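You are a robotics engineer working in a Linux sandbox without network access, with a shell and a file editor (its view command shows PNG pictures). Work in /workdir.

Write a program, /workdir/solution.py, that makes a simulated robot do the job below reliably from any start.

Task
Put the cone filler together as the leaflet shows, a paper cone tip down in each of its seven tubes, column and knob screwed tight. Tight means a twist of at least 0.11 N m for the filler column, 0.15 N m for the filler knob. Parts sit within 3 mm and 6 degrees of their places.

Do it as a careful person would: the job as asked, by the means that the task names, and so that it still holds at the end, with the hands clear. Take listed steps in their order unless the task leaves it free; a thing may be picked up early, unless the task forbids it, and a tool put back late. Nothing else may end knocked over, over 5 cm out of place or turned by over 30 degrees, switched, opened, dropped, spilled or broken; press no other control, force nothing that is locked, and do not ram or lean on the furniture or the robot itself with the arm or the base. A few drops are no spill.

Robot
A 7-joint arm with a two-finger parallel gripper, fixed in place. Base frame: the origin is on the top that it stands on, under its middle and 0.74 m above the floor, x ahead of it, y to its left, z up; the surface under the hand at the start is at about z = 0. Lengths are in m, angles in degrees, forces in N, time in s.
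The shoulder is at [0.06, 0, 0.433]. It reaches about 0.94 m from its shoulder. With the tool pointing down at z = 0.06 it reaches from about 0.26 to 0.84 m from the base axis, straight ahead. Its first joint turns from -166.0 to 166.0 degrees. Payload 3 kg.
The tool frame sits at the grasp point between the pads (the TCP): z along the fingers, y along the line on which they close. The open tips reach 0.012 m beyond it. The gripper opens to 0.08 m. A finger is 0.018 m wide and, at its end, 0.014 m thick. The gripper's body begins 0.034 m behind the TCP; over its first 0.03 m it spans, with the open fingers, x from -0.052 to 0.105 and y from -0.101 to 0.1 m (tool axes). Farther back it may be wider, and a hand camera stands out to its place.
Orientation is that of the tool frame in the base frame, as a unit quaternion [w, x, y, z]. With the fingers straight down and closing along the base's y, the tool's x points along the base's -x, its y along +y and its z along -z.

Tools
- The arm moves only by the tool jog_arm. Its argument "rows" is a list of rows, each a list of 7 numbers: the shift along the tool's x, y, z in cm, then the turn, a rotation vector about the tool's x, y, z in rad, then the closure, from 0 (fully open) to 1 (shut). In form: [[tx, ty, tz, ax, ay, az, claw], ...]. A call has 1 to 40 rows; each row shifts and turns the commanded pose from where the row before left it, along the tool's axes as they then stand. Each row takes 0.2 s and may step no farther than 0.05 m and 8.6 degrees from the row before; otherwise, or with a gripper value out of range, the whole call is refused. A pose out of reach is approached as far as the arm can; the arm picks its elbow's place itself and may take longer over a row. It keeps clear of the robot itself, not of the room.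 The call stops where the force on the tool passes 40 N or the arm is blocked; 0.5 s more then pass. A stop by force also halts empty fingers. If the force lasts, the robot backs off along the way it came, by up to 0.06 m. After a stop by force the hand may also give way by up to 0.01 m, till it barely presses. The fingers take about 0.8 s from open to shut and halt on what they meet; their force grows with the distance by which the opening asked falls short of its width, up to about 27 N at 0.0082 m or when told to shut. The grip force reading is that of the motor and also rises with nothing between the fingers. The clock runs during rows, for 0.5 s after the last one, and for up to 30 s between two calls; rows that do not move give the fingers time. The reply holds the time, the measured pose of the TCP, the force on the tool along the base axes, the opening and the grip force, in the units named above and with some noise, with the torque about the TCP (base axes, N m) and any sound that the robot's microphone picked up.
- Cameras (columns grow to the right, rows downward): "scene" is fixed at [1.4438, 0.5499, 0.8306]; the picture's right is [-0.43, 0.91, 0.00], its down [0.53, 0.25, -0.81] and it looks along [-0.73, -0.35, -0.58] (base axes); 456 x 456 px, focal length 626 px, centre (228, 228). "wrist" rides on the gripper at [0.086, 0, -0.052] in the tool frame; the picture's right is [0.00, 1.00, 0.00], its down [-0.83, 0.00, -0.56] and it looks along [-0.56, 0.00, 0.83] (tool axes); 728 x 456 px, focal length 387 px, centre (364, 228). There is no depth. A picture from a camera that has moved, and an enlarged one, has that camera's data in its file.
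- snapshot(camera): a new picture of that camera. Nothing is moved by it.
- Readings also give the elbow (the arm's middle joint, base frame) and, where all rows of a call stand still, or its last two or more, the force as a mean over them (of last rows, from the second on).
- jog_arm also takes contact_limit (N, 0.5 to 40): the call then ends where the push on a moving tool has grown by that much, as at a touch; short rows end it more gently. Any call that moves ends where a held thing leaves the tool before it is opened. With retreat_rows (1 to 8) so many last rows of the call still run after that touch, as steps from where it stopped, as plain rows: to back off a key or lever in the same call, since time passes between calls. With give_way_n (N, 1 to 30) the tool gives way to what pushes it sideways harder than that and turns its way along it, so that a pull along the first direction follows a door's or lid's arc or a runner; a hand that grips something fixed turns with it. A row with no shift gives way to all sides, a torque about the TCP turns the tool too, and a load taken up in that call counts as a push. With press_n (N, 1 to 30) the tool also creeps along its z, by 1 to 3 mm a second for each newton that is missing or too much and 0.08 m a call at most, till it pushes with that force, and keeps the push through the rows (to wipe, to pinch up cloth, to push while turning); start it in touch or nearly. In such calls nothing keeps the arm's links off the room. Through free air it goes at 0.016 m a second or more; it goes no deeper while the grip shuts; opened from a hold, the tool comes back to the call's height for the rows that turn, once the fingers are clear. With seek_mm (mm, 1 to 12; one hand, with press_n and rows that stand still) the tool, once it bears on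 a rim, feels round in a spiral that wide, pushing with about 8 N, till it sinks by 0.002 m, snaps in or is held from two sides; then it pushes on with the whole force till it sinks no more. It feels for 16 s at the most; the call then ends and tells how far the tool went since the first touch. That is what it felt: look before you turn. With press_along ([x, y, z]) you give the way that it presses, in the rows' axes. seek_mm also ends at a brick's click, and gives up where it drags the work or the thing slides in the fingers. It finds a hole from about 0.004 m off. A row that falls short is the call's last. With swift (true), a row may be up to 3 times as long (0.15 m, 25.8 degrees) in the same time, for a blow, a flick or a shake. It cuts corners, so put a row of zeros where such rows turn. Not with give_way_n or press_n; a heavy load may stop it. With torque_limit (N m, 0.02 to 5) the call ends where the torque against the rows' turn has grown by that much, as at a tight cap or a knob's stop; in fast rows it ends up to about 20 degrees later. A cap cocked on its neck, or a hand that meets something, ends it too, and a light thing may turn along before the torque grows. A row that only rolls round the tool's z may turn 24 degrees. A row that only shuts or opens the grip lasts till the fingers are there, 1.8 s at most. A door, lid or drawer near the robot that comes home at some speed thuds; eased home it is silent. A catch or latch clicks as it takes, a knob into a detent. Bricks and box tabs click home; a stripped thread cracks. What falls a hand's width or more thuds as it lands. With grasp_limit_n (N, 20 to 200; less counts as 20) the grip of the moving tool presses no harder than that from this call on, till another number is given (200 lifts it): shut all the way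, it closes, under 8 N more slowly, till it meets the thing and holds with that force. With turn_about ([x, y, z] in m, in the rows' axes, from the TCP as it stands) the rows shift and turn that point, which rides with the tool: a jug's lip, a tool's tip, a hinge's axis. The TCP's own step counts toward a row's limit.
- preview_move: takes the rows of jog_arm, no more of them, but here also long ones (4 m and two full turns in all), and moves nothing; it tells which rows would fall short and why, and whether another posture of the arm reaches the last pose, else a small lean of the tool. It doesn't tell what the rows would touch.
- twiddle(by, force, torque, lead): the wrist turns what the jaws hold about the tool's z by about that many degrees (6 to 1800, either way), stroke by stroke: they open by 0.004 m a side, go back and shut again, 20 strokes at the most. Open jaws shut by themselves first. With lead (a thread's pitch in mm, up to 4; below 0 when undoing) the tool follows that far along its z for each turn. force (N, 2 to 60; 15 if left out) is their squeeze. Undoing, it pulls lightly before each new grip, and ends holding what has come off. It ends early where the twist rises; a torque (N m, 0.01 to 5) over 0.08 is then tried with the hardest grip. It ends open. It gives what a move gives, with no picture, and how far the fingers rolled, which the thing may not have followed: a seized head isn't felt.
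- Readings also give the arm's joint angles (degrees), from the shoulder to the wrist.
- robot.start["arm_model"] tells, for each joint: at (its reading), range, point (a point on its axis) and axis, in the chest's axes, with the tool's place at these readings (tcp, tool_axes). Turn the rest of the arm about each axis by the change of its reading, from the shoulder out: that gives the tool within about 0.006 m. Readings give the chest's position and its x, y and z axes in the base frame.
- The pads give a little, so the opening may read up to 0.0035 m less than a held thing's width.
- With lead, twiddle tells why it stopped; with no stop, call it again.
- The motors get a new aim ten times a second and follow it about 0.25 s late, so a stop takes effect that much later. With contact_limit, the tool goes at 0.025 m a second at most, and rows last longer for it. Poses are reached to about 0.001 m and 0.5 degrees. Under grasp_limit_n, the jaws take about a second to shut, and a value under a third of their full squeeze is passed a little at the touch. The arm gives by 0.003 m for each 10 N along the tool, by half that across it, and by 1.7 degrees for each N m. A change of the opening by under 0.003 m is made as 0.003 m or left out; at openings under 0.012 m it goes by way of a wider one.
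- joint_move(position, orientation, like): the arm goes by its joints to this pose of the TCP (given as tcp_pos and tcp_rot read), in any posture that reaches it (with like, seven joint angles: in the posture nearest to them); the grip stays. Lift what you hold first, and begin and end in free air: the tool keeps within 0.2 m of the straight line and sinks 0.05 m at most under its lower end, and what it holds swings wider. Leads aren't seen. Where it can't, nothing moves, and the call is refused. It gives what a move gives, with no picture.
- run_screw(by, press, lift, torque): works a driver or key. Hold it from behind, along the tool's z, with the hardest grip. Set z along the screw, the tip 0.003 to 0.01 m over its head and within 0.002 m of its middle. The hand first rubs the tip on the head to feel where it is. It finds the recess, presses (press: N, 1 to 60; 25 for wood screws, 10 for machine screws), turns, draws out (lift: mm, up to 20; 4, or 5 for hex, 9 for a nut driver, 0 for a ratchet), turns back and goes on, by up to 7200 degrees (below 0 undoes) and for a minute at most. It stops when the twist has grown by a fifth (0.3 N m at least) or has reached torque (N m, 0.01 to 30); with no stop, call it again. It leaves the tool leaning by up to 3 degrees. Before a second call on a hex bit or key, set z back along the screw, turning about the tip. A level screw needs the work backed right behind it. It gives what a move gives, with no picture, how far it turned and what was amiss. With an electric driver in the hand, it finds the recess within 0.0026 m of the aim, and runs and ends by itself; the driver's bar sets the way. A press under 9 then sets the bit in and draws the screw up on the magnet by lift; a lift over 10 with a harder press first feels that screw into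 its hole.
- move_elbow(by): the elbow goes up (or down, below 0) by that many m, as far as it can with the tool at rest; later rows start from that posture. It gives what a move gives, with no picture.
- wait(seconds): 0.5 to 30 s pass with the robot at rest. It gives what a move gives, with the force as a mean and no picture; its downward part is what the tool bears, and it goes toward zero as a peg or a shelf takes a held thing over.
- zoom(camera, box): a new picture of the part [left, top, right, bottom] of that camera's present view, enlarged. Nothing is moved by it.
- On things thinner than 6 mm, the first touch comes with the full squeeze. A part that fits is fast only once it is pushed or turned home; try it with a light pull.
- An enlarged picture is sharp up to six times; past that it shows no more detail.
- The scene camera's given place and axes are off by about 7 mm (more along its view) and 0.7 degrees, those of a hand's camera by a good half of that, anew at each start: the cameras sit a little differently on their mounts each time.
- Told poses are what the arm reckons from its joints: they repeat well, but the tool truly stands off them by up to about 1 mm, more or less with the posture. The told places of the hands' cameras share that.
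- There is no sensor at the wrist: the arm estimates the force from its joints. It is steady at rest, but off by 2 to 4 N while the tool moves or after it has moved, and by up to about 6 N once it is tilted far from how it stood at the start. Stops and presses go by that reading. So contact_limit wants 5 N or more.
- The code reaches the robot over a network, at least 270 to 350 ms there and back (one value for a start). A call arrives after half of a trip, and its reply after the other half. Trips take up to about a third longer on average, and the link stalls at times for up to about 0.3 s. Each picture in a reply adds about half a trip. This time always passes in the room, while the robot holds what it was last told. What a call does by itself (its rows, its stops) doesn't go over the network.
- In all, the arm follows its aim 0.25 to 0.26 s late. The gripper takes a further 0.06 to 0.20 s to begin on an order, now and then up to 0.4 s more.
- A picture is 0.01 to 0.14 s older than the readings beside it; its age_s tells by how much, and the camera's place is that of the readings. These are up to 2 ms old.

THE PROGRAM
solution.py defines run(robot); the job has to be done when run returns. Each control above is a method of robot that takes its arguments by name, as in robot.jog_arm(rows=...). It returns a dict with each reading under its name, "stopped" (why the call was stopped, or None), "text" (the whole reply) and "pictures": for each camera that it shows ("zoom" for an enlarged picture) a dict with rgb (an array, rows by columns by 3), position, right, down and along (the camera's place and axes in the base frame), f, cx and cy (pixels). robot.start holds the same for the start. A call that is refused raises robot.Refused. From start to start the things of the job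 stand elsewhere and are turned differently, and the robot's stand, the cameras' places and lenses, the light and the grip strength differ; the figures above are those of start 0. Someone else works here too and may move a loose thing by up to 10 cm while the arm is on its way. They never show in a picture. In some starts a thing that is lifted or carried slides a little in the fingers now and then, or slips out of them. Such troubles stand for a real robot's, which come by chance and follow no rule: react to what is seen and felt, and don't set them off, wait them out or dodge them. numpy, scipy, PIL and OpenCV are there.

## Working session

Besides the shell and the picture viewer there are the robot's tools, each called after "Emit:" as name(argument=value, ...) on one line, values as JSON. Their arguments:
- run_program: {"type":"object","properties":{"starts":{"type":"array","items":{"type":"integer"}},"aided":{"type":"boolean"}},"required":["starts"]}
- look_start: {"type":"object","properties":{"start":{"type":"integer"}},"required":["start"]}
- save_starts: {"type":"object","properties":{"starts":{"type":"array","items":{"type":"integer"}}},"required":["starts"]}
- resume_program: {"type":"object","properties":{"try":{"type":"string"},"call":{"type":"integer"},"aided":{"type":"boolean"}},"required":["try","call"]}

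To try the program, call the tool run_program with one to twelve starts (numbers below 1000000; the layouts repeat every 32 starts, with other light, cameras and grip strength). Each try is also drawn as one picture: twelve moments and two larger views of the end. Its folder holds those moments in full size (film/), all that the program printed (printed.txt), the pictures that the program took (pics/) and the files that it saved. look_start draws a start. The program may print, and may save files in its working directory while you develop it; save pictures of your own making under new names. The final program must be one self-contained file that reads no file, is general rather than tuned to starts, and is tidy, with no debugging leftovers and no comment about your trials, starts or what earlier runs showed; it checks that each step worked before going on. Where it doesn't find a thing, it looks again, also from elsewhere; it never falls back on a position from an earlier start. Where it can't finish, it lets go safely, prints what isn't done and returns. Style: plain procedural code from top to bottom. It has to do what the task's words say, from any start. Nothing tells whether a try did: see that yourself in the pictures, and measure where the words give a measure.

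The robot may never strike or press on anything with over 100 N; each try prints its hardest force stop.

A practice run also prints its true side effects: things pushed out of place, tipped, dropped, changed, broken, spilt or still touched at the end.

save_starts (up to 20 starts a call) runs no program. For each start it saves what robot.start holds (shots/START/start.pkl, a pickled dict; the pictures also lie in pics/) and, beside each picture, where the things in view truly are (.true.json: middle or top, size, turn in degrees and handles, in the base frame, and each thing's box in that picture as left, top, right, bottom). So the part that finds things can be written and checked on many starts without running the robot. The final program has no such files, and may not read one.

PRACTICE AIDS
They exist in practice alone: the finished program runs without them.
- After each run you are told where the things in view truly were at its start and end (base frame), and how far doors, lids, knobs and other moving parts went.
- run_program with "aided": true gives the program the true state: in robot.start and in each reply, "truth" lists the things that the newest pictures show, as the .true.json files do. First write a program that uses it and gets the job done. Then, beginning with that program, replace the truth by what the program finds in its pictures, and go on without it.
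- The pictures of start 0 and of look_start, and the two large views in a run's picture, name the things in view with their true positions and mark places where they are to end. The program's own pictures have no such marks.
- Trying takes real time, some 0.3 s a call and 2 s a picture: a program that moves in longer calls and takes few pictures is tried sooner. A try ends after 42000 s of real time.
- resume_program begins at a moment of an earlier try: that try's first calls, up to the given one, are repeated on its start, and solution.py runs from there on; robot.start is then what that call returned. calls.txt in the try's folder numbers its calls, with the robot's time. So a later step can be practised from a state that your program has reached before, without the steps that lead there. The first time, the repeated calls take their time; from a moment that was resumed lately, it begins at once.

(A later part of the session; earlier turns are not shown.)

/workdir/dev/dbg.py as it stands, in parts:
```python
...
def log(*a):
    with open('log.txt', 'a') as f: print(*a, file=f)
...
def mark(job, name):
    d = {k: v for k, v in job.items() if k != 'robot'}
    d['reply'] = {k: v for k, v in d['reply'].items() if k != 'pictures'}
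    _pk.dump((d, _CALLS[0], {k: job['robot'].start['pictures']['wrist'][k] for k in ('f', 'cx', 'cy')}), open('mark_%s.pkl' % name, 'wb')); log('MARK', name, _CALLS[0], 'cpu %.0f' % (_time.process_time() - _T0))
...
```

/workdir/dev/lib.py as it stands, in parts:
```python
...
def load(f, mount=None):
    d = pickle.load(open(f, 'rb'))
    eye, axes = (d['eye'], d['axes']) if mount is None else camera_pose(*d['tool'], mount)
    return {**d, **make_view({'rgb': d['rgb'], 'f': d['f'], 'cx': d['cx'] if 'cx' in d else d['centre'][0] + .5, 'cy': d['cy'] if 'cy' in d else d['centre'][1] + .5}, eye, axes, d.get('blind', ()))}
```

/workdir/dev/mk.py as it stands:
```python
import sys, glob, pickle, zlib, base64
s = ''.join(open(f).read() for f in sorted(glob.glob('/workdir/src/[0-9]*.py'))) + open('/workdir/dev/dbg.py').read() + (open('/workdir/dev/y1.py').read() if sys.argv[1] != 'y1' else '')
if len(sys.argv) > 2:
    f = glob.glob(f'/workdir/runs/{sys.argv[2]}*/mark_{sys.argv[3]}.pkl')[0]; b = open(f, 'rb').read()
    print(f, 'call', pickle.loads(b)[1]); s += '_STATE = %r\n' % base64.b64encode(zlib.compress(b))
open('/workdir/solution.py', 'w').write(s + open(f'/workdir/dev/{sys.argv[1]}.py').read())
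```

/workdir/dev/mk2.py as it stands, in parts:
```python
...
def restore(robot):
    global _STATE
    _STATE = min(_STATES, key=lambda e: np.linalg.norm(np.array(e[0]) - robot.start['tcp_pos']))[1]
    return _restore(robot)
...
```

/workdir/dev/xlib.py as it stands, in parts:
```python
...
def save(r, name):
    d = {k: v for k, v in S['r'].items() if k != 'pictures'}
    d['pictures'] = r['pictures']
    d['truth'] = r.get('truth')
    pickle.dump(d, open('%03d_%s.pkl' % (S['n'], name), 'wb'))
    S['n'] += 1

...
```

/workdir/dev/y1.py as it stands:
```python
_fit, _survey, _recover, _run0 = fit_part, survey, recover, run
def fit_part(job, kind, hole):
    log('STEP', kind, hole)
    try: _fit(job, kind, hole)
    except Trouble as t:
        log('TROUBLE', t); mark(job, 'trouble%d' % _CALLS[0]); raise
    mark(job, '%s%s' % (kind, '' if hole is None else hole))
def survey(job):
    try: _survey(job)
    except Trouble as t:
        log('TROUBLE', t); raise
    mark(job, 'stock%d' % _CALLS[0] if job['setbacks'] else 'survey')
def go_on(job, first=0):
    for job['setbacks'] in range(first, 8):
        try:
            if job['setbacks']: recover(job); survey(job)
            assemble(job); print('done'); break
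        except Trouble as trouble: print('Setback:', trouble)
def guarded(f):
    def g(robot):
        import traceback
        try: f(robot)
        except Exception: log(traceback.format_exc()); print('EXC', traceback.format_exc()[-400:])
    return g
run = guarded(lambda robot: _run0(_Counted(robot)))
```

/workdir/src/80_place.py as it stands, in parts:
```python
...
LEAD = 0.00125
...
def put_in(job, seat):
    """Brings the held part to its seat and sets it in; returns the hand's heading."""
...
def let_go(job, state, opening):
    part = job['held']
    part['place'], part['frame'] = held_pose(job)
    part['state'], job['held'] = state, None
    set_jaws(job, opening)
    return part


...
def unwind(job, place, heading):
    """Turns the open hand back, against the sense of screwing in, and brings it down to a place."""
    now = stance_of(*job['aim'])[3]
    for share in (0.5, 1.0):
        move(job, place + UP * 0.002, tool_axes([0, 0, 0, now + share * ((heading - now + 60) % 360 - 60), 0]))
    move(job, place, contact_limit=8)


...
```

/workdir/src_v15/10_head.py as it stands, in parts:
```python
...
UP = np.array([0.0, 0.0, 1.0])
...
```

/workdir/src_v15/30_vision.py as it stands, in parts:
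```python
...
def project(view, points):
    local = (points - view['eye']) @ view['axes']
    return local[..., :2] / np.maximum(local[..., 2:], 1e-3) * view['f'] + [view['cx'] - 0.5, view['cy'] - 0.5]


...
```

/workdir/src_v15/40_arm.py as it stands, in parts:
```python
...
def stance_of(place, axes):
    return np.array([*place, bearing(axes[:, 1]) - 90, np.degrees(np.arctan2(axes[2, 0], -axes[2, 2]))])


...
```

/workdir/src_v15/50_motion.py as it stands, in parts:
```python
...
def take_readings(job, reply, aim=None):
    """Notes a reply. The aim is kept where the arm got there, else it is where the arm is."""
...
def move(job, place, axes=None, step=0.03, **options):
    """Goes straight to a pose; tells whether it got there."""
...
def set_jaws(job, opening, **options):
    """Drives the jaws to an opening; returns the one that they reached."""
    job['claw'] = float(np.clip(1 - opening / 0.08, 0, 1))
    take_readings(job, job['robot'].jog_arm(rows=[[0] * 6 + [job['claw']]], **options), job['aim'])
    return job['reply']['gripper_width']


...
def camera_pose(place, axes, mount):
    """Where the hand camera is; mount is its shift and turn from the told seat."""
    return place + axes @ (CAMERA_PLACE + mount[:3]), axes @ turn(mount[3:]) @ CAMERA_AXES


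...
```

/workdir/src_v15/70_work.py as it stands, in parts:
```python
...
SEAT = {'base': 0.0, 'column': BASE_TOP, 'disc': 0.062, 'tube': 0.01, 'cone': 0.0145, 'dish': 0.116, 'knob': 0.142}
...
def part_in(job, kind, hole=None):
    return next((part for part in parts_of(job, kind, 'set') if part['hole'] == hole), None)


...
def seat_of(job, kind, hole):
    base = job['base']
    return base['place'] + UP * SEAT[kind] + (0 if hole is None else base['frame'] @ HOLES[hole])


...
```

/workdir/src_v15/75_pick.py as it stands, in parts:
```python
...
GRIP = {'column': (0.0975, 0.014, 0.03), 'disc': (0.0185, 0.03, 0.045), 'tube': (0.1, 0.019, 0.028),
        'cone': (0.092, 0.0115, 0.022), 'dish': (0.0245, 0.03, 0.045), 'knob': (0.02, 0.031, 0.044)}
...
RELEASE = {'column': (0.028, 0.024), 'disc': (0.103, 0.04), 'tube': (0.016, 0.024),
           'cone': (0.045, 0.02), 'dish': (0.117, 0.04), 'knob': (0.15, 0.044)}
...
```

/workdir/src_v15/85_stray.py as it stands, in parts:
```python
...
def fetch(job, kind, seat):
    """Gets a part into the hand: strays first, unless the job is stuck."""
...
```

View /workdir/tmp/m.png

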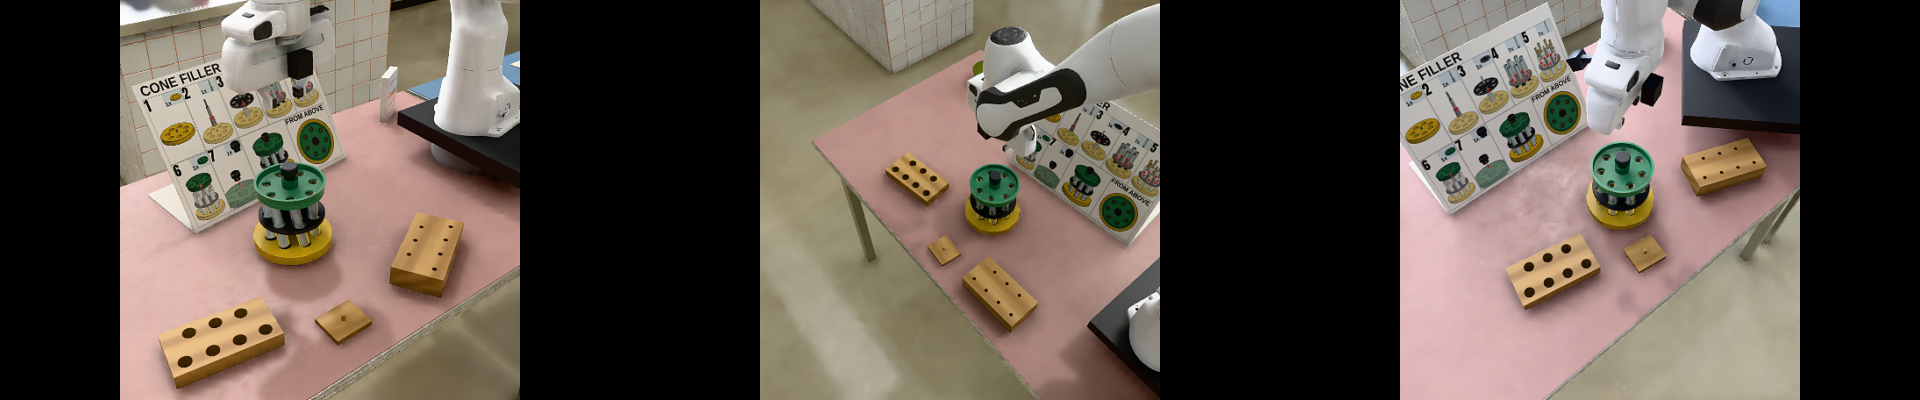

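```bash
cd /workdir && python3 - <<'E'
from PIL import Image
import glob
fs=sorted(glob.glob('/workdir/runs/081_start231/film/*')); print(fs[-3:])
W=Image.new('RGB',(1500,750))
for k,f in enumerate(fs[-2:]):
    W.paste(Image.open(f).convert('RGB').crop((220,140,360,280)).resize((750,750),Image.LANCZOS),(750*k,0))
W.save('/workdir/tmp/m.png')
E
sed -n '/^STEP knob/,$p' runs/081_start231/log.txt | grep -v "^way\|look" | cut -c1-230
```

```text
['/workdir/runs/081_start231/film/09_660s.png', '/workdir/runs/081_start231/film/10_912s.png', '/workdir/runs/081_start231/film/11_1100s.png']
STEP knob None
grips [(5.4, [-9.0, 0.0]), (5.5, [183.0, 0.0]), (5.6, [-9.0, 7.0])]
cheapest [(5.4, [0.64, 0.16, 0.02, -8.84, 0.0]), (5.5, [0.64, 0.16, 0.02, 183.16, 0.0])]
  #443 jog_ t868 [541.3, 12.6, 215.2, -20.6, 35.3] q [5, 27, -8, 114, 14, 74, 9] F [0.6, -1.3, 0.9] M [0.04, -0.07, -0.15] w 0.0436 0.1  
  #444 join t870 [640.7, 157.5, 200.2, -8.7, 0.2] q [15, 28, 0, 116, 0, 36, 24] F [-2.0, -2.0, 1.5] M [0.3, -0.18, 0.03] w 0.0436 0.1  
  #445 join t872 [640.5, 157.8, 90.6, -8.7, 0.0] q [15, 43, 0, 112, 0, 25, 24] F [-1.1, -1.1, 2.5] M [0.29, -0.15, 0.03] w 0.0436 0.1  
sight knob 0.89 [-0.6, 0.2, 0.0] [639.9, 157.5, 0.0]
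  #447 jog_ t874 [639.6, 157.7, 48.8, -8.7, 0.0] q [15, 49, 0, 109, 0, 22, 24] F [-1.1, -2.0, 1.9] M [0.35, -0.03, 0.03] w 0.0436 0.1  
sight knob 0.82 [0.0, -0.1, 0.0] [639.9, 157.4, 0.0]
  #449 jog_ t877 [640.0, 157.5, 20.9, -8.7, 0.0] q [15, 53, 0, 107, 0, 20, 24] F [-0.2, -1.9, 2.0] M [0.45, -0.01, 0.14] w 0.0436 0.0  
  #450 jog_ t878 [639.9, 157.5, 20.8, -8.7, 0.0] q [15, 53, 0, 107, 0, 20, 24] F [-0.2, -1.9, 2.0] M [0.45, -0.01, 0.15] w 0.0306 29.0  
  #451 jog_ t880 [639.5, 157.4, 55.3, -8.7, 0.0] q [15, 48, 0, 110, 0, 22, 24] F [1.0, -1.3, -0.8] M [0.35, 0.18, -0.11] w 0.0306 29.5  
ends [(0.9, [98.0, 0.0]), (1.1, [110.0, 0.0]), (1.3, [86.0, 0.0])]
  #452 join t882 [639.4, 157.1, 205.0, -8.7, 0.0] q [15, 28, 0, 116, 0, 36, 24] F [0.1, -1.4, -0.6] M [0.39, -0.02, -0.05] w 0.0304 28.8  
  #453 join t886 [541.5, 12.9, 196.1, -262.8, 0.1] q [-1, 14, 2, 141, -1, 24, -95] F [0.1, -0.8, 1.4] M [0.32, 0.06, 0.01] w 0.0304 28.8  
held knob 1 score 0.72 moved [0.2, -0.3, -0.3] turned [-0.  0. -0.] offset [0.3, -0.3, 20.5] 
mouth dish 0.68 [0.5, -0.1, 0.3] 0.0
  #455 jog_ t889 [540.3, 13.3, 180.3, -262.5, 0.0] q [-1, 17, 2, 141, -2, 22, -95] F [-1.6, -0.8, 0.6] M [0.36, -0.07, 0.03] w 0.0304 29.0  
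  #456 jog_ t890 [541.2, 12.6, 175.6, -262.5, 0.0] q [-1, 18, 2, 141, -2, 21, -95] F [-0.8, -0.3, 0.9] M [0.24, 0.01, 0.03] w 0.0304 28.9  
  #457 jog_ t892 [541.0, 13.8, 170.9, -262.5, 0.0] q [-1, 18, 2, 141, -2, 21, -95] F [-3.0, 1.8, 1.7] M [0.28, -0.13, 0.09] w 0.0304 28.4 NOT stopped in row 4: the force on the tool changed by as much as was asked; the commanded p
  #458 jog_ t893 [541.0, 13.4, 172.1, -262.5, -0.1] q [-1, 18, 2, 141, -2, 21, -95] F [-1.7, 3.9, 0.7] M [0.21, -0.03, 0.03] w 0.0304 28.9  
  #459 jog_ t894 [541.3, 13.7, 170.9, -262.5, 0.0] q [-1, 18, 2, 141, -2, 21, -95] F [-1.5, 1.1, 2.3] M [0.22, -0.03, 0.04] w 0.0304 28.7 NOT stopped in row 3: the force on the tool changed by as much as was asked; the commanded p
lowered [0.3, 0.7, 8.4]
  TEXT jog_arm mean force: [-0.5, -0.37, 7.6] | joints allow a turn about the tool's z of: [260.0, -160.0] | the tool went since the first touch: [-0.0002, 0.0003, 0.0]
  #460 jog_ t912 [541.2, 13.9, 170.9, -262.6, 0.2] q [-1, 18, 2, 141, -3, 21, -94] F [-0.5, -0.8, 6.5] M [0.11, -0.21, 0.0] w 0.0304 29.1 NOT 
FOOT [0.2, 0.8, 150.4]
  #461 jog_ t912 [541.0, 13.8, 170.9, -262.0, 0.0] q [-2, 18, 3, 141, -3, 21, -94] F [0.3, -0.8, 7.0] M [0.05, -0.22, 0.0] w 0.0304 28.7  
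  #462 jog_ t914 [540.9, 13.8, 170.9, -262.0, 0.0] q [-2, 18, 3, 141, -3, 21, -94] F [0.2, -0.8, 7.0] M [0.04, -0.22, 0.0] w 0.0304 29.1  
  #463 jog_ t914 [541.5, 13.9, 170.9, -262.1, 0.1] q [-2, 18, 3, 140, -3, 21, -94] F [-2.2, -0.7, 7.8] M [-0.03, -0.21, -0.02] w 0.0304 29.1  
settled [0.5, 0.9, 150.4]
  #464 jog_ t919 [542.0, 13.2, 170.6, 17.6, 0.1] q [14, 19, -11, 140, 10, 22, -23] F [-0.5, -3.8, 7.7] M [0.01, -0.01, -0.03] w 0.0304 29.0 NOT 
  #465 jog_ t921 [541.9, 13.3, 170.5, 17.6, 0.1] q [14, 19, -11, 140, 10, 22, -23] F [0.7, -1.3, 0.3] M [0.2, 0.14, -0.03] w 0.0442 0.0  
  #466 jog_ t923 [540.4, 13.0, 168.7, 57.8, 0.0] q [5, 19, -3, 140, 3, 21, -58] F [-0.1, -1.3, 1.4] M [0.16, -0.06, 0.04] w 0.0442 0.0 NOT 
  #467 jog_ t925 [541.8, 13.4, 172.2, -262.5, 0.0] q [-4, 18, 4, 140, -4, 21, -93] F [-0.7, -1.1, 1.2] M [0.23, 0.05, -0.08] w 0.0442 0.0  
  #468 jog_ t926 [541.7, 13.3, 170.2, -262.7, -0.1] q [-4, 19, 4, 140, -4, 21, -93] F [-0.8, -1.1, 1.3] M [0.25, 0.07, -0.03] w 0.0442 0.1  
  TEXT twiddle mean force: [-0.86, -2.02, 1.55] | fingers rolled: 900.0 | strokes: 6
  #469 twid t984 [540.9, 13.2, 167.0, -82.9, 1.2] q [25, 21, -21, 140, 23, 22, 67] F [-0.8, -2.1, 1.7] M [0.38, -0.02, 0.1] w 0.0478 0.1 NOT 
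  #470 jog_ t987 [542.1, 12.7, 170.1, 7.5, -0.2] q [8, 19, -6, 140, 5, 21, -9] F [-0.3, -2.6, 0.9] M [0.33, -0.02, 0.02] w 0.0478 0.2  
  #471 jog_ t990 [541.7, 12.5, 169.7, -262.3, 0.2] q [-12, 19, 12, 140, -11, 21, -88] F [-0.2, -1.0, 1.5] M [0.18, -0.02, 0.09] w 0.0478 0.1  
  #472 jog_ t991 [541.7, 12.7, 167.2, -262.6, 0.2] q [-11, 20, 11, 140, -11, 21, -88] F [-0.8, -2.3, 1.7] M [0.32, -0.09, 0.11] w 0.0478 0.2  
  TEXT twiddle mean force: [-0.49, -1.4, 0.64] | fingers rolled: 900.0 | strokes: 6
  #473 twid t1049 [540.8, 13.2, 164.0, -83.8, -0.4] q [29, 22, -24, 139, 21, 23, 70] F [-0.7, -1.4, 0.5] M [0.22, 0.0, -0.04] w 0.0478 0.0 NOT 
  #474 jog_ t1052 [542.2, 13.1, 165.7, 7.5, -0.0] q [8, 20, -6, 140, 6, 21, -10] F [-0.4, -2.0, 1.3] M [0.1, 0.04, -0.04] w 0.0478 0.0  
  #475 jog_ t1056 [542.4, 13.0, 165.1, -262.1, -0.2] q [-12, 20, 12, 140, -11, 21, -89] F [1.1, -2.2, 0.5] M [0.29, 0.13, -0.11] w 0.0478 0.1  
  #476 jog_ t1057 [542.4, 13.0, 163.5, -262.1, -0.2] q [-12, 20, 12, 140, -11, 21, -88] F [0.3, -1.8, 1.1] M [0.3, 0.0, -0.09] w 0.0478 0.0  
  TEXT twiddle mean force: [-0.17, -0.81, 1.28] | fingers rolled: 294.0 | strokes: 4 | stopped: the twist at the wrist rose to the torque asked for
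  #477 twid t1085 [540.7, 13.0, 162.3, 40.1, 0.1] q [-2, 20, 3, 140, -1, 20, -38] F [-0.2, -0.8, 1.3] M [0.25, 0.02, -0.03] w 0.0472 0.1 NOT the twist at the wrist rose to the torque asked for
  #478 jog_ t1087 [542.0, 12.5, 164.5, 69.0, 0.2] q [-7, 20, 8, 140, -8, 21, -62] F [-0.3, -1.0, 1.0] M [0.28, -0.04, 0.0] w 0.0472 0.0  
  #479 jog_ t1089 [542.1, 12.2, 164.6, -262.1, 0.2] q [-14, 20, 13, 140, -13, 21, -87] F [-0.5, -0.7, 1.3] M [0.22, -0.04, -0.02] w 0.0472 0.0  
  #480 jog_ t1090 [542.0, 12.2, 162.4, -262.5, 0.2] q [-13, 21, 13, 140, -13, 21, -86] F [0.0, -0.9, 1.1] M [0.21, 0.04, 0.05] w 0.0472 0.1  
  #481 jog_ t1091 [541.3, 12.2, 162.2, -262.5, 0.2] q [-13, 20, 13, 140, -13, 21, -86] F [-2.1, -0.7, 1.8] M [0.18, 0.09, 0.06] w 0.0304 29.1  
  #482 jog_ t1092 [541.1, 12.2, 162.2, -263.0, 0.0] q [-13, 20, 13, 140, -13, 20, -86] F [-0.5, -1.2, 1.4] M [0.21, 0.03, -0.15] w 0.0304 29.2 NOT stopped in row 2: the torque grew by the amount asked; the commanded pose is now th
  #483 jog_ t1094 [541.1, 12.2, 162.2, -262.5, 0.2] q [-14, 20, 13, 140, -13, 20, -87] F [0.0, -1.1, 1.4] M [0.23, 0.01, 0.01] w 0.0474 0.1  
  #484 jog_ t1095 [540.8, 12.4, 232.8, -262.5, 0.0] q [-17, 9, 18, 141, -6, 30, -92] F [-0.6, -0.8, 0.2] M [0.2, -0.03, -0.05] w 0.0474 0.0  
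SEATED knob 0.77 [0.2, -0.4, 1.4] 14.8
MARK knob 485 cpu 80
  #486 jog_ t1097 [540.9, 12.4, 232.4, -262.5, 0.0] q [-17, 10, 17, 141, -6, 30, -92] F [-0.7, -0.7, 0.1] M [0.2, -0.04, -0.04] w 0.0474 0.0  
  #487 jog_ t1098 [541.1, 12.0, 262.0, -262.5, 0.0] q [-17, 5, 18, 141, -3, 34, -94] F [0.1, -1.2, 2.2] M [0.24, -0.03, -0.01] w 0.0474 0.1  
  #488 jog_ t1099 [541.0, 12.5, 292.9, -262.5, 0.0] q [-17, 1, 18, 140, -1, 39, -96] F [0.2, -1.5, -0.1] M [0.19, 0.0, -0.03] w 0.0474 0.0  
  #489 jog_ t1100 [541.0, 12.3, 299.9, -262.5, 0.2] q [-17, 0, 18, 140, 0, 40, -96] F [-0.1, -1.5, 0.0] M [0.2, -0.01, -0.13] w 0.0474 0.1  
```

View /workdir/tmp/m.png

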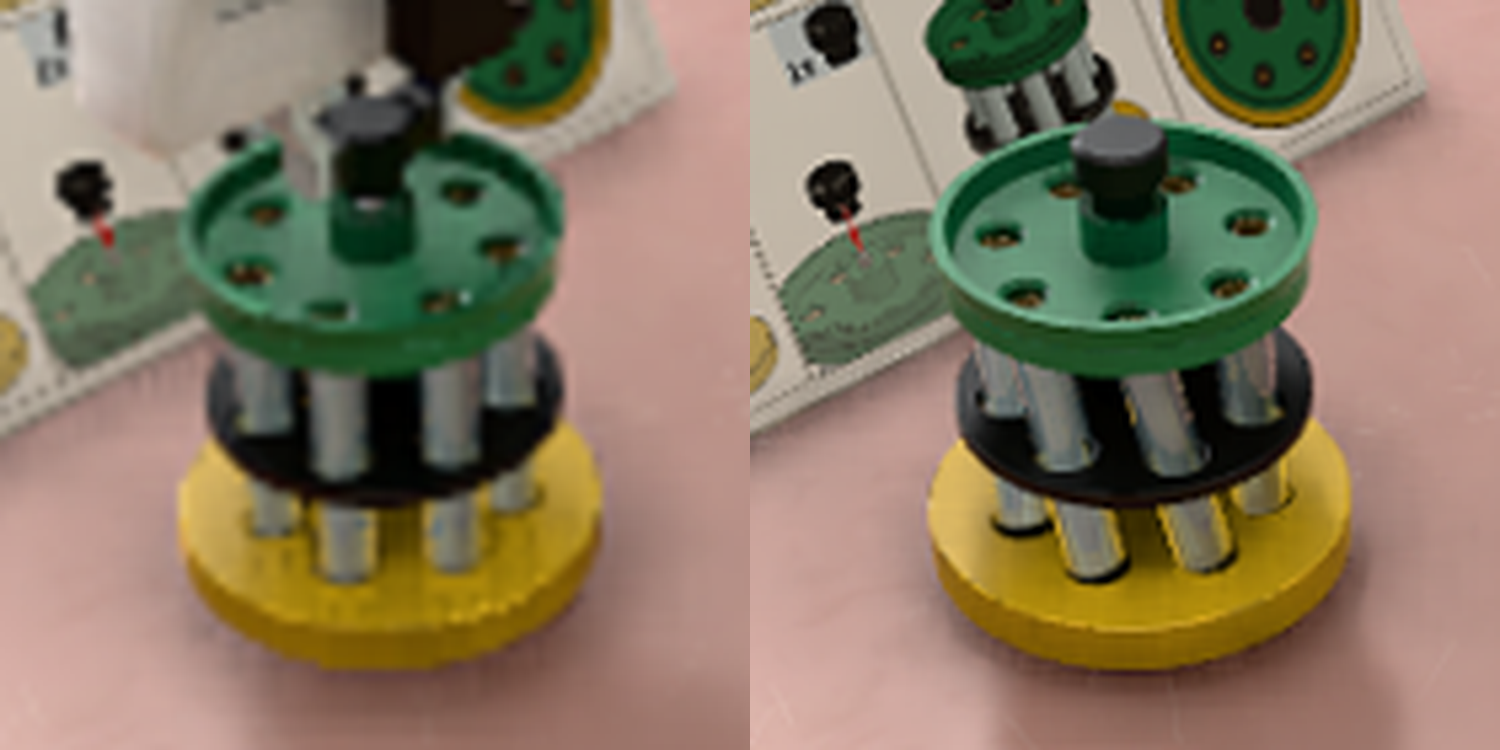

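```bash
cd /workdir && cat > dev/tr.py <<'E'
def truth_of(job, names=('filler base', 'filler column', 'guide disc', 'filling dish', 'filler knob')):
    out = {}
    for cam in ('scene', 'wrist'):
        tr = job['robot'].snapshot(camera=cam).get('truth')
        for t in (tr['things'] if isinstance(tr, dict) else tr or []):
            if t['name'] in names: out[t['name']] = t
    return out
def say(job, label):
    T = truth_of(job)
    print(label, {k.split()[1]: (t.get('turn'), round(t['centre'][2], 4)) for k, t in T.items()})
    return T
E
cat dev/tr.py > dev/x26.py; cat >> dev/x26.py <<'E'
@guarded
def run(robot):
    job = restore(robot)
    take_readings(job, job['robot'].wait(seconds=0.5))
    T = say(job, 'start'); print(T.get('filler column'))
    part = part_in(job, 'column'); seat = seat_of(job, 'column', None)
    heading = stance_of(*job['aim'])[3]
    place = seat + UP * GRIP['column'][0]
    move(job, place, step=0.01)
    for torque in (0.12, 0.16, 0.2, 0.24, 0.3):
        unwind(job, place, heading + 60)
        r = job['robot'].twiddle(by=200, force=60, torque=torque, lead=1.25); take_readings(job, r)
        job['claw'] = 1 - r['gripper_width'] / 0.08
        say(job, 'T %.2f rolled %s %s' % (torque, r['fingers rolled'], bool(r['stopped'])))
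E
python3 dev/mk.py x26 081_start231 column
```

```text
/workdir/runs/081_start231/mark_column.pkl call 77
```

Emit:
resume_program(try="081_start231", call=77, aided=true)

```text
start 231: the program ran to its end; ended at 333 s after 34 calls; force stops 0; side effects: none; picture: runs/083_start231/film.png
truly, at the start (base frame, m): filler base middle [0.541, 0.013, 0.017], turned -2.0 degrees; guide disc middle [0.717, 0.003, 0.011], turned -16.0 degrees; cone tube middle [0.836, 0.177, 0.059], turned 172.0 degrees; paper cone middle [0.42, 0.263, 0.061], turned -149.0 degrees; cone tube middle [0.795, 0.183, 0.059], turned 172.0 degrees; paper cone middle [0.384, 0.241, 0.061], turned -149.0 degrees; cone tube middle [0.753, 0.189, 0.059], turned 172.0 degrees; paper cone middle [0.348, 0.22, 0.061], turned -149.0 degrees; cone tube middle [0.712, 0.194, 0.059], turned 172.0 degrees; paper cone middle [0.312, 0.198, 0.061], turned -149.0 degrees; cone tube middle [0.809, 0.13, 0.059], turned 172.0 degrees; paper cone middle [0.428, 0.209, 0.061], turned -149.0 degrees; cone tube middle [0.767, 0.136, 0.059], turned 172.0 degrees; paper cone middle [0.392, 0.187, 0.061], turned -149.0 degrees; cone tube middle [0.725, 0.142, 0.059], turned 172.0 degrees; paper cone middle [0.356, 0.166, 0.061], turned -149.0 degrees
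truly, at the end (base frame, m): filler base middle [0.541, 0.013, 0.017], turned -2.0 degrees; guide disc middle [0.717, 0.003, 0.011], turned -16.0 degrees; cone tube middle [0.836, 0.177, 0.059], turned 172.0 degrees; paper cone middle [0.42, 0.263, 0.061], turned -149.0 degrees; cone tube middle [0.795, 0.183, 0.059], turned 172.0 degrees; paper cone middle [0.384, 0.241, 0.061], turned -149.0 degrees; cone tube middle [0.753, 0.189, 0.059], turned 172.0 degrees; paper cone middle [0.348, 0.22, 0.061], turned -149.0 degrees; cone tube middle [0.712, 0.194, 0.059], turned 172.0 degrees; paper cone middle [0.312, 0.198, 0.061], turned -149.0 degrees; cone tube middle [0.809, 0.13, 0.059], turned 172.0 degrees; paper cone middle [0.428, 0.209, 0.061], turned -149.0 degrees; cone tube middle [0.767, 0.136, 0.059], turned 172.0 degrees; paper cone middle [0.392, 0.187, 0.061], turned -149.0 degrees; cone tube middle [0.725, 0.142, 0.059], turned 172.0 degrees; paper cone middle [0.356, 0.166, 0.061], turned -149.0 degrees
start {'base': (None, 0.017), 'disc': (None, 0.011)}
None
T 0.12 rolled 11.0 True {'base': (None, 0.017), 'disc': (None, 0.011)}
T 0.16 rolled 22.0 True {'base': (None, 0.017), 'disc': (None, 0.011)}
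T 0.20 rolled 200.0 False {'base': (None, 0.017), 'disc': (None, 0.011)}
T 0.24 rolled 200.0 False {'base': (None, 0.017), 'disc': (None, 0.011)}
T 0.30 rolled 200.0 False {'base': (None, 0.017), 'disc': (None, 0.011)}
```

```bash
cd /workdir && cp final_v15.py solution.py; f=$(ls shots/64/pics/*.true.json | head -1); python3 - "$f" <<'E'
import json,sys
d=json.load(open(sys.argv[1])); th=d['things'] if isinstance(d,dict) else d
print([k for k in d] if isinstance(d,dict) else '')
seen=set()
for t in th:
    if t['name'] not in seen: print(t); seen.add(t['name'])
E
grep -v "^way\|look" runs/083_start231/log.txt | cut -c1-200 | tail -32
```

```text
['time_s', 'things']
{'name': 'filler base', 'centre': [0.488, 0.069, 0.017], 'size': [0.15, 0.15, 0.034], 'yaw': 178.0, 'tilt': 0, 'foot_top_z': [0.0, 0.034], 'box': [207, 207, 275, 264]}
{'name': 'guide disc', 'centre': [0.732, 0.034, 0.011], 'size': [0.121, 0.124, 0.022], 'yaw': 113.0, 'tilt': 0, 'foot_top_z': [0.0, 0.022], 'box': [122, 273, 182, 326]}
{'name': 'cone tube', 'centre': [0.822, 0.222, 0.059], 'size': [0.019, 0.019, 0.105], 'yaw': -175.0, 'tilt': 0, 'foot_top_z': [0.006, 0.111], 'box': [178, 353, 192, 385]}
{'name': 'paper cone', 'centre': [0.339, 0.272, 0.061], 'size': [0.012, 0.012, 0.109], 'yaw': -177.0, 'tilt': 0, 'foot_top_z': [0.006, 0.115], 'box': [356, 210, 366, 236]}
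  #78 wait t237 [541.0, 12.6, 169.1, 47.5, 0.4] q [-8, 19, 8, 140, -8, 22, -40] F [-0.1, -0.1, -1.6] M [0.21, -0.07, -0.07] w 0.0222 0.0 NOT 
  #81 jog_ t239 [540.0, 13.1, 119.2, 47.6, 0.4] q [-6, 27, 5, 138, -10, 15, -38] F [-0.2, -1.3, 0.8] M [0.39, -0.02, 0.0] w 0.0222 0.1  
  #82 jog_ t241 [540.2, 13.3, 121.6, 77.5, 0.1] q [-13, 27, 11, 138, -19, 16, -62] F [0.0, -0.4, -0.6] M [0.23, -0.04, 0.03] w 0.0222 0.2  
  #83 jog_ t243 [540.2, 13.3, 121.7, -252.2, 0.1] q [-19, 28, 16, 138, -28, 17, -86] F [-0.1, -1.5, 0.1] M [0.24, -0.07, 0.0] w 0.0222 0.0  
  #84 jog_ t244 [540.2, 13.4, 119.6, -252.4, -0.1] q [-19, 28, 16, 138, -28, 17, -86] F [0.4, -1.7, 0.1] M [0.26, -0.02, 0.03] w 0.0222 0.1  
  TEXT twiddle mean force: [-0.61, -1.17, -0.3] | fingers rolled: 11.0 | strokes: 2 | stopped: the twist at the wrist rose to the torque asked for
  #85 twid t257 [541.1, 13.0, 119.7, -269.4, -0.1] q [-16, 28, 14, 138, -23, 16, -72] F [-0.6, -1.2, -0.2] M [0.1, -0.15, -0.1] w 0.0222 0.1 NOT the twist at the wrist rose to the torque asked for
  #88 jog_ t259 [541.0, 12.9, 121.7, -261.2, -0.1] q [-18, 28, 15, 138, -25, 17, -79] F [-0.7, -1.1, -1.2] M [0.18, -0.17, 0.07] w 0.0222 0.1  
  #89 jog_ t260 [541.0, 12.9, 121.6, -252.4, 0.1] q [-20, 28, 17, 137, -28, 17, -86] F [-0.5, -0.5, -1.1] M [0.13, -0.18, 0.1] w 0.0222 0.2  
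  #90 jog_ t261 [541.2, 13.1, 119.5, -252.5, 0.0] q [-19, 29, 16, 137, -28, 17, -86] F [-0.5, -0.6, -0.1] M [0.14, -0.12, 0.06] w 0.0222 0.0  
  TEXT twiddle mean force: [0.26, -1.14, -0.95] | fingers rolled: 22.0 | strokes: 2 | stopped: the twist at the wrist rose to the torque asked for
  #91 twid t274 [541.3, 12.9, 119.6, 82.1, -0.0] q [-14, 28, 12, 138, -21, 16, -65] F [0.3, -0.9, -0.9] M [0.29, -0.09, 0.03] w 0.0222 0.0 NOT the twist at the wrist rose to the torque asked for
  #94 jog_ t276 [540.0, 13.0, 121.7, -265.1, 0.1] q [-17, 28, 14, 138, -25, 16, -75] F [0.9, -1.5, -0.1] M [0.26, 0.02, 0.05] w 0.0222 0.0  
  #95 jog_ t278 [540.1, 13.3, 121.6, -252.3, 0.1] q [-20, 28, 17, 138, -28, 17, -86] F [-0.1, -0.7, -1.3] M [0.2, -0.12, 0.05] w 0.0222 0.1  
  #96 jog_ t279 [540.1, 13.4, 119.5, -252.4, 0.1] q [-20, 29, 17, 137, -28, 17, -85] F [-0.5, -1.3, -0.2] M [0.23, -0.15, 0.04] w 0.0222 0.1  
  TEXT twiddle mean force: [-0.27, -0.69, -0.27] | fingers rolled: 200.0 | strokes: 2
  #97 twid t290 [540.9, 13.9, 119.4, -92.6, 0.1] q [23, 29, -17, 137, 28, 17, 74] F [-0.4, -0.8, -0.3] M [0.19, -0.06, 0.04] w 0.0224 0.1 NOT 
  #100 jog_ t295 [540.7, 12.3, 121.7, 7.7, 0.0] q [1, 26, 0, 139, -2, 15, -5] F [-0.6, -0.3, -0.4] M [0.11, -0.18, 0.03] w 0.0224 0.0  
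  #101 jog_ t298 [540.7, 12.5, 122.3, -252.0, 0.1] q [-22, 28, 18, 137, -30, 18, -84] F [-0.1, -1.3, -1.0] M [0.19, -0.11, 0.04] w 0.0224 0.0  
  #102 jog_ t299 [540.9, 13.0, 119.6, -252.2, 0.1] q [-21, 29, 18, 137, -30, 18, -84] F [0.4, -1.0, -0.2] M [0.12, -0.02, 0.1] w 0.0224 0.0  
  TEXT twiddle mean force: [-1.12, -0.26, -0.99] | fingers rolled: 200.0 | strokes: 2
  #103 twid t311 [541.0, 13.2, 119.7, -92.4, 0.1] q [23, 29, -17, 137, 28, 17, 73] F [-1.0, -0.3, -1.0] M [0.12, -0.24, -0.04] w 0.0224 0.1 NOT 
  #106 jog_ t315 [540.7, 12.7, 122.1, 7.8, -0.1] q [1, 26, 0, 139, -1, 15, -5] F [-1.3, -1.5, -1.4] M [0.3, -0.16, -0.03] w 0.0224 0.1  
  #107 jog_ t319 [541.1, 13.1, 122.0, -252.0, 0.6] q [-21, 28, 18, 137, -31, 18, -84] F [0.2, -0.1, -0.3] M [0.09, -0.07, 0.04] w 0.0224 0.0  
  #108 jog_ t320 [540.9, 12.9, 119.9, -252.3, 0.5] q [-21, 29, 18, 137, -31, 17, -84] F [0.0, 0.5, 0.3] M [0.06, -0.11, 0.11] w 0.0224 0.0  
  TEXT twiddle mean force: [-0.14, -0.02, 1.07] | fingers rolled: 200.0 | strokes: 2
  #109 twid t332 [540.9, 12.8, 119.8, -92.3, -0.2] q [23, 29, -17, 137, 28, 17, 74] F [0.0, 0.0, 1.1] M [0.23, -0.07, -0.05] w 0.0224 0.0 NOT 
```

```bash
cd /workdir && cat > dev/tr.py <<'E'
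def truth_of(job, cams=('wrist',), names=('filler base', 'filler column', 'guide disc', 'filling dish', 'filler knob')):
    out = {}
    for cam in cams:
        tr = job['robot'].snapshot(camera=cam).get('truth')
        for t in (tr['things'] if isinstance(tr, dict) else tr or []):
            if t['name'] in names: out[t['name']] = t
    return out
def yaws(job, cams=('wrist',)):
    return {k.split()[1]: t.get('yaw') for k, t in truth_of(job, cams).items()}
def creep(job, step, count, every=2, rows=1):
    out = []
    for k in range(count):
        r = job['robot'].jog_arm(rows=[[0, 0, 0, 0, 0, np.radians(step) / rows, 1]] * rows); take_readings(job, r)
        out.append((round(stance_of(job['place'], job['axes'])[3], 1), r['moment'][2], *([yaws(job)] if k % every == every - 1 else [])))
        log('CREEP', *out[-1])
    return out
E
cat dev/tr.py > dev/x27.py; cat >> dev/x27.py <<'E'
@guarded
def run(robot):
    job = restore(robot)
    take_readings(job, job['robot'].wait(seconds=0.5))
    seat = seat_of(job, 'knob', None)
    fetch(job, 'knob', seat)
    heading = put_in(job, seat)
    part = let_go(job, 'set', RELEASE['knob'][1])
    foot = part['place'].copy()
    for by in (900, 900, 170):
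        unwind(job, foot + UP * GRIP['knob'][0], heading)
        r = job['robot'].twiddle(by=by, force=60, torque=0.2, lead=1.25); take_readings(job, r)
        job['claw'] = 1 - r['gripper_width'] / 0.08
        foot[2] = max(SEAT['knob'], foot[2] - r['fingers rolled'] / 360 * LEAD)
        log('YAW', yaws(job))
    unwind(job, foot + UP * GRIP['knob'][0], heading)
    log('GRIPAT', _CALLS[0]); mark(job, 'pregrip')
    set_jaws(job, 0)
    creep(job, 3, 44)
E
python3 dev/mk.py x27 081_start231 dish
```

```text
/workdir/runs/081_start231/mark_dish.pkl call 442
```

Emit:
resume_program(try="081_start231", call=442, aided=true)

```text
start 231: the program ran to its end; ended at 1125 s after 109 calls; force stops 0; side effects: filler knob is still touched; picture: runs/084_start231/film.png
truly, at the start (base frame, m): filler base middle [0.541, 0.013, 0.017], turned -2.0 degrees; guide disc middle [0.717, 0.003, 0.011], turned -16.0 degrees; cone tube middle [0.836, 0.177, 0.059], turned 172.0 degrees; paper cone middle [0.42, 0.263, 0.061], turned -149.0 degrees; cone tube middle [0.795, 0.183, 0.059], turned 172.0 degrees; paper cone middle [0.384, 0.241, 0.061], turned -149.0 degrees; cone tube middle [0.753, 0.189, 0.059], turned 172.0 degrees; paper cone middle [0.348, 0.22, 0.061], turned -149.0 degrees; cone tube middle [0.712, 0.194, 0.059], turned 172.0 degrees; paper cone middle [0.312, 0.198, 0.061], turned -149.0 degrees; cone tube middle [0.809, 0.13, 0.059], turned 172.0 degrees; paper cone middle [0.428, 0.209, 0.061], turned -149.0 degrees; cone tube middle [0.767, 0.136, 0.059], turned 172.0 degrees; paper cone middle [0.392, 0.187, 0.061], turned -149.0 degrees; cone tube middle [0.725, 0.142, 0.059], turned 172.0 degrees; paper cone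 middle [0.356, 0.166, 0.061], turned -149.0 degrees
truly, at the end (base frame, m): filler base middle [0.541, 0.013, 0.017], turned -2.0 degrees; guide disc middle [0.541, 0.013, 0.073], turned -13.0 degrees; cone tube middle [0.58, -0.005, 0.063], turned -112.0 degrees; paper cone middle [0.58, 0.031, 0.069], turned 157.0 degrees; cone tube middle [0.795, 0.183, 0.059], turned 178.0 degrees; paper cone middle [0.515, 0.047, 0.069], turned 169.0 degrees; cone tube middle [0.514, 0.046, 0.063], turned -154.0 degrees; cone tube middle [0.579, 0.032, 0.063], turned -127.0 degrees; paper cone middle [0.579, -0.006, 0.069], turned -156.0 degrees; paper cone middle [0.551, 0.056, 0.069], turned 167.0 degrees; cone tube middle [0.498, 0.012, 0.063], turned 24.0 degrees; paper cone middle [0.497, 0.012, 0.069], turned -133.0 degrees; cone tube middle [0.55, 0.055, 0.063], turned -87.0 degrees; paper cone middle [0.549, -0.028, 0.069], turned 172.0 degrees; filling dish middle [0.541, 0.013, 0.129], turned -79.0 degrees; filler knob middle [0.541, 0.013, 0.155], turned -62.0 degrees
```

```bash
cd /workdir && grep "CREEP\|YAW\|TEXT twid\|GRIPAT" runs/084_start231/log.txt | cut -c1-130
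```

```text
  TEXT twiddle mean force: [0.17, -1.96, 1.75] | fingers rolled: 900.0 | strokes: 6
YAW {'base': -2.0, 'disc': -3.0}
  TEXT twiddle mean force: [-0.32, -1.07, 0.72] | fingers rolled: 900.0 | strokes: 6
YAW {'base': -2.0, 'disc': -3.0}
  TEXT twiddle mean force: [-0.27, -1.15, 0.84] | fingers rolled: 170.0 | strokes: 2
YAW {'base': -2.0, 'disc': -3.0}
GRIPAT 484
CREEP -265.4 0.07
CREEP -268.3 0.03 {'base': -2.0, 'disc': -3.0}
CREEP 88.4 -0.01
CREEP 85.5 -0.04 {'base': -2.0, 'disc': -3.0}
CREEP 82.7 -0.12
CREEP 79.5 -0.12 {'base': -2.0, 'disc': -3.0}
CREEP 76.6 -0.04
CREEP 73.4 0.06 {'base': -2.0, 'disc': -3.0}
CREEP 70.5 0.07
CREEP 67.7 0.07 {'base': -2.0, 'disc': -3.0}
CREEP 64.8 0.04
CREEP 61.6 0.01 {'base': -2.0, 'disc': -3.0}
CREEP 58.4 -0.01
CREEP 55.5 0.05 {'base': -2.0, 'disc': -3.0}
CREEP 52.7 0.07
CREEP 49.4 0.05 {'base': -2.0, 'disc': -3.0}
CREEP 46.3 0.1
CREEP 43.5 0.04 {'base': -2.0, 'disc': -3.0}
CREEP 40.6 0.0
CREEP 37.4 0.01 {'base': -2.0, 'disc': -3.0}
CREEP 34.7 0.1
CREEP 31.6 0.13 {'base': -2.0, 'disc': -3.0}
CREEP 28.6 0.14
CREEP 25.8 0.02 {'base': -2.0, 'disc': -3.0}
CREEP 22.5 0.04
CREEP 19.7 0.1 {'base': -2.0, 'disc': -3.0}
CREEP 16.6 0.02
CREEP 13.7 -0.03 {'base': -2.0, 'disc': -3.0}
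CREEP 10.4 0.03
CREEP 7.5 -0.04 {'base': -2.0, 'disc': -3.0}
CREEP 4.7 -0.07
CREEP 1.6 0.0 {'base': -2.0, 'disc': -4.0}
CREEP -1.5 0.0
CREEP -4.4 0.08 {'base': -2.0, 'disc': -6.0}
CREEP -7.2 0.13
CREEP -10.2 0.07 {'base': -2.0, 'disc': -7.0}
CREEP -13.2 0.1
CREEP -16.1 0.18 {'base': -2.0, 'disc': -9.0}
CREEP -19.2 0.2
CREEP -22.1 0.17 {'base': -2.0, 'disc': -11.0}
CREEP -25.1 0.21
CREEP -27.9 0.21 {'base': -2.0, 'disc': -12.0}
CREEP -30.9 0.15
CREEP -34.2 0.2 {'base': -2.0, 'disc': -13.0}
```

```bash
cd /workdir && cat > dev/tr.py <<'E'
def yaws(job, at):
    lens = job['robot'].start['pictures']['wrist']
    eye, axes = camera_pose(job['place'], job['axes'], job['mount'])
    m = project({**lens, 'eye': eye, 'axes': axes}, at)
    m = np.clip(m, [40, 25], [688, 431])
    tr = job['robot'].zoom(camera='wrist', box=[m[0] - 40, m[1] - 25, m[0] + 40, m[1] + 25]).get('truth')
    return {t['name'].split()[1]: t.get('yaw') for t in (tr['things'] if isinstance(tr, dict) else tr or []) if 'cone' not in t['name']}
def twid(job, by, torque, at, force=60):
    t0 = job['reply']['clock']
    r = job['robot'].twiddle(by=by, force=force, torque=torque, lead=1.25 * np.sign(by)); take_readings(job, r)
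    job['claw'] = 1 - r['gripper_width'] / 0.08
    log('TW by %s T %.3f rolled %s strokes %s %s dt %.0f' % (by, torque, r['fingers rolled'], r['strokes'], 'STOP' if r['stopped'] else '-', r['clock'] - t0), yaws(job, at))
    return r
E
cat dev/tr.py > dev/x26.py; cat >> dev/x26.py <<'E'
@guarded
def run(robot):
    job = restore(robot)
    take_readings(job, job['robot'].wait(seconds=0.5))
    part = part_in(job, 'column'); seat = seat_of(job, 'column', None)
    heading = stance_of(*job['aim'])[3]
    place = seat + UP * GRIP['column'][0]; at = seat + UP * 0.07
    move(job, place, step=0.01)
    unwind(job, place, heading + 60)
    log('TW start', yaws(job, at))
    for torque in (0.03, 0.06, 0.09, 0.12, 0.15, 0.18):
        for _ in range(6):
            if twid(job, 6, torque, at)['stopped']: break
    unwind(job, place, heading + 60)
    twid(job, 100, 0.3, at)
    for torque in (0.12, 0.15, 0.17, 0.19):
        unwind(job, place, heading + 60)
        twid(job, 12, torque, at)
E
python3 dev/mk.py x26 081_start231 column
```

```text
/workdir/runs/081_start231/mark_column.pkl call 77
```

Emit:
resume_program(try="081_start231", call=77, aided=true)

```text
start 231: the program ran to its end; ended at 401 s after 43 calls; force stops 0; side effects: none; picture: runs/085_start231/film.png
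truly, at the start (base frame, m): filler base middle [0.541, 0.013, 0.017], turned -2.0 degrees; guide disc middle [0.717, 0.003, 0.011], turned -16.0 degrees; cone tube middle [0.836, 0.177, 0.059], turned 172.0 degrees; paper cone middle [0.42, 0.263, 0.061], turned -149.0 degrees; cone tube middle [0.795, 0.183, 0.059], turned 172.0 degrees; paper cone middle [0.384, 0.241, 0.061], turned -149.0 degrees; cone tube middle [0.753, 0.189, 0.059], turned 172.0 degrees; paper cone middle [0.348, 0.22, 0.061], turned -149.0 degrees; cone tube middle [0.712, 0.194, 0.059], turned 172.0 degrees; paper cone middle [0.312, 0.198, 0.061], turned -149.0 degrees; cone tube middle [0.809, 0.13, 0.059], turned 172.0 degrees; paper cone middle [0.428, 0.209, 0.061], turned -149.0 degrees; cone tube middle [0.767, 0.136, 0.059], turned 172.0 degrees; paper cone middle [0.392, 0.187, 0.061], turned -149.0 degrees; cone tube middle [0.725, 0.142, 0.059], turned 172.0 degrees; paper cone middle [0.356, 0.166, 0.061], turned -149.0 degrees
truly, at the end (base frame, m): filler base middle [0.541, 0.013, 0.017], turned -2.0 degrees; guide disc middle [0.717, 0.003, 0.011], turned -16.0 degrees; cone tube middle [0.836, 0.177, 0.059], turned 172.0 degrees; paper cone middle [0.42, 0.263, 0.061], turned -149.0 degrees; cone tube middle [0.795, 0.183, 0.059], turned 172.0 degrees; paper cone middle [0.384, 0.241, 0.061], turned -149.0 degrees; cone tube middle [0.753, 0.189, 0.059], turned 172.0 degrees; paper cone middle [0.348, 0.22, 0.061], turned -149.0 degrees; cone tube middle [0.712, 0.194, 0.059], turned 172.0 degrees; paper cone middle [0.312, 0.198, 0.061], turned -149.0 degrees; cone tube middle [0.809, 0.13, 0.059], turned 172.0 degrees; paper cone middle [0.428, 0.209, 0.061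], turned -149.0 degrees; cone tube middle [0.767, 0.136, 0.059], turned 172.0 degrees; paper cone middle [0.392, 0.187, 0.061], turned -149.0 degrees; cone tube middle [0.725, 0.142, 0.059], turned 172.0 degrees; paper cone middle [0.356, 0.166, 0.061], turned -149.0 degrees
```

```bash
cd /workdir && grep "^TW" runs/085_start231/log.txt | cut -c1-130
```

```text
TW start {'base': -2.0, 'disc': -16.0}
TW by 6 T 0.030 rolled 0.0 strokes 2 STOP dt 13 {'base': -2.0, 'disc': -16.0}
TW by 6 T 0.060 rolled 0.0 strokes 2 STOP dt 13 {'base': -2.0, 'disc': -16.0}
TW by 6 T 0.090 rolled 0.0 strokes 2 STOP dt 13 {'base': -2.0, 'disc': -16.0}
TW by 6 T 0.120 rolled 0.0 strokes 2 STOP dt 14 {'base': -2.0, 'disc': -16.0}
TW by 6 T 0.150 rolled 0.0 strokes 2 STOP dt 13 {'base': -2.0, 'disc': -16.0}
TW by 6 T 0.180 rolled 0.0 strokes 2 STOP dt 13 {'base': -2.0, 'disc': -16.0}
TW by 100 T 0.300 rolled 100.0 strokes 2 - dt 9 {'base': -2.0, 'disc': -16.0}
TW by 12 T 0.120 rolled 1.0 strokes 2 STOP dt 13 {'base': -2.0, 'disc': -16.0}
TW by 12 T 0.150 rolled 1.0 strokes 2 STOP dt 12 {'base': -2.0, 'disc': -16.0}
TW by 12 T 0.170 rolled 1.0 strokes 2 STOP dt 12 {'base': -2.0, 'disc': -16.0}
TW by 12 T 0.190 rolled 1.0 strokes 2 STOP dt 12 {'base': -2.0, 'disc': -16.0}
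```

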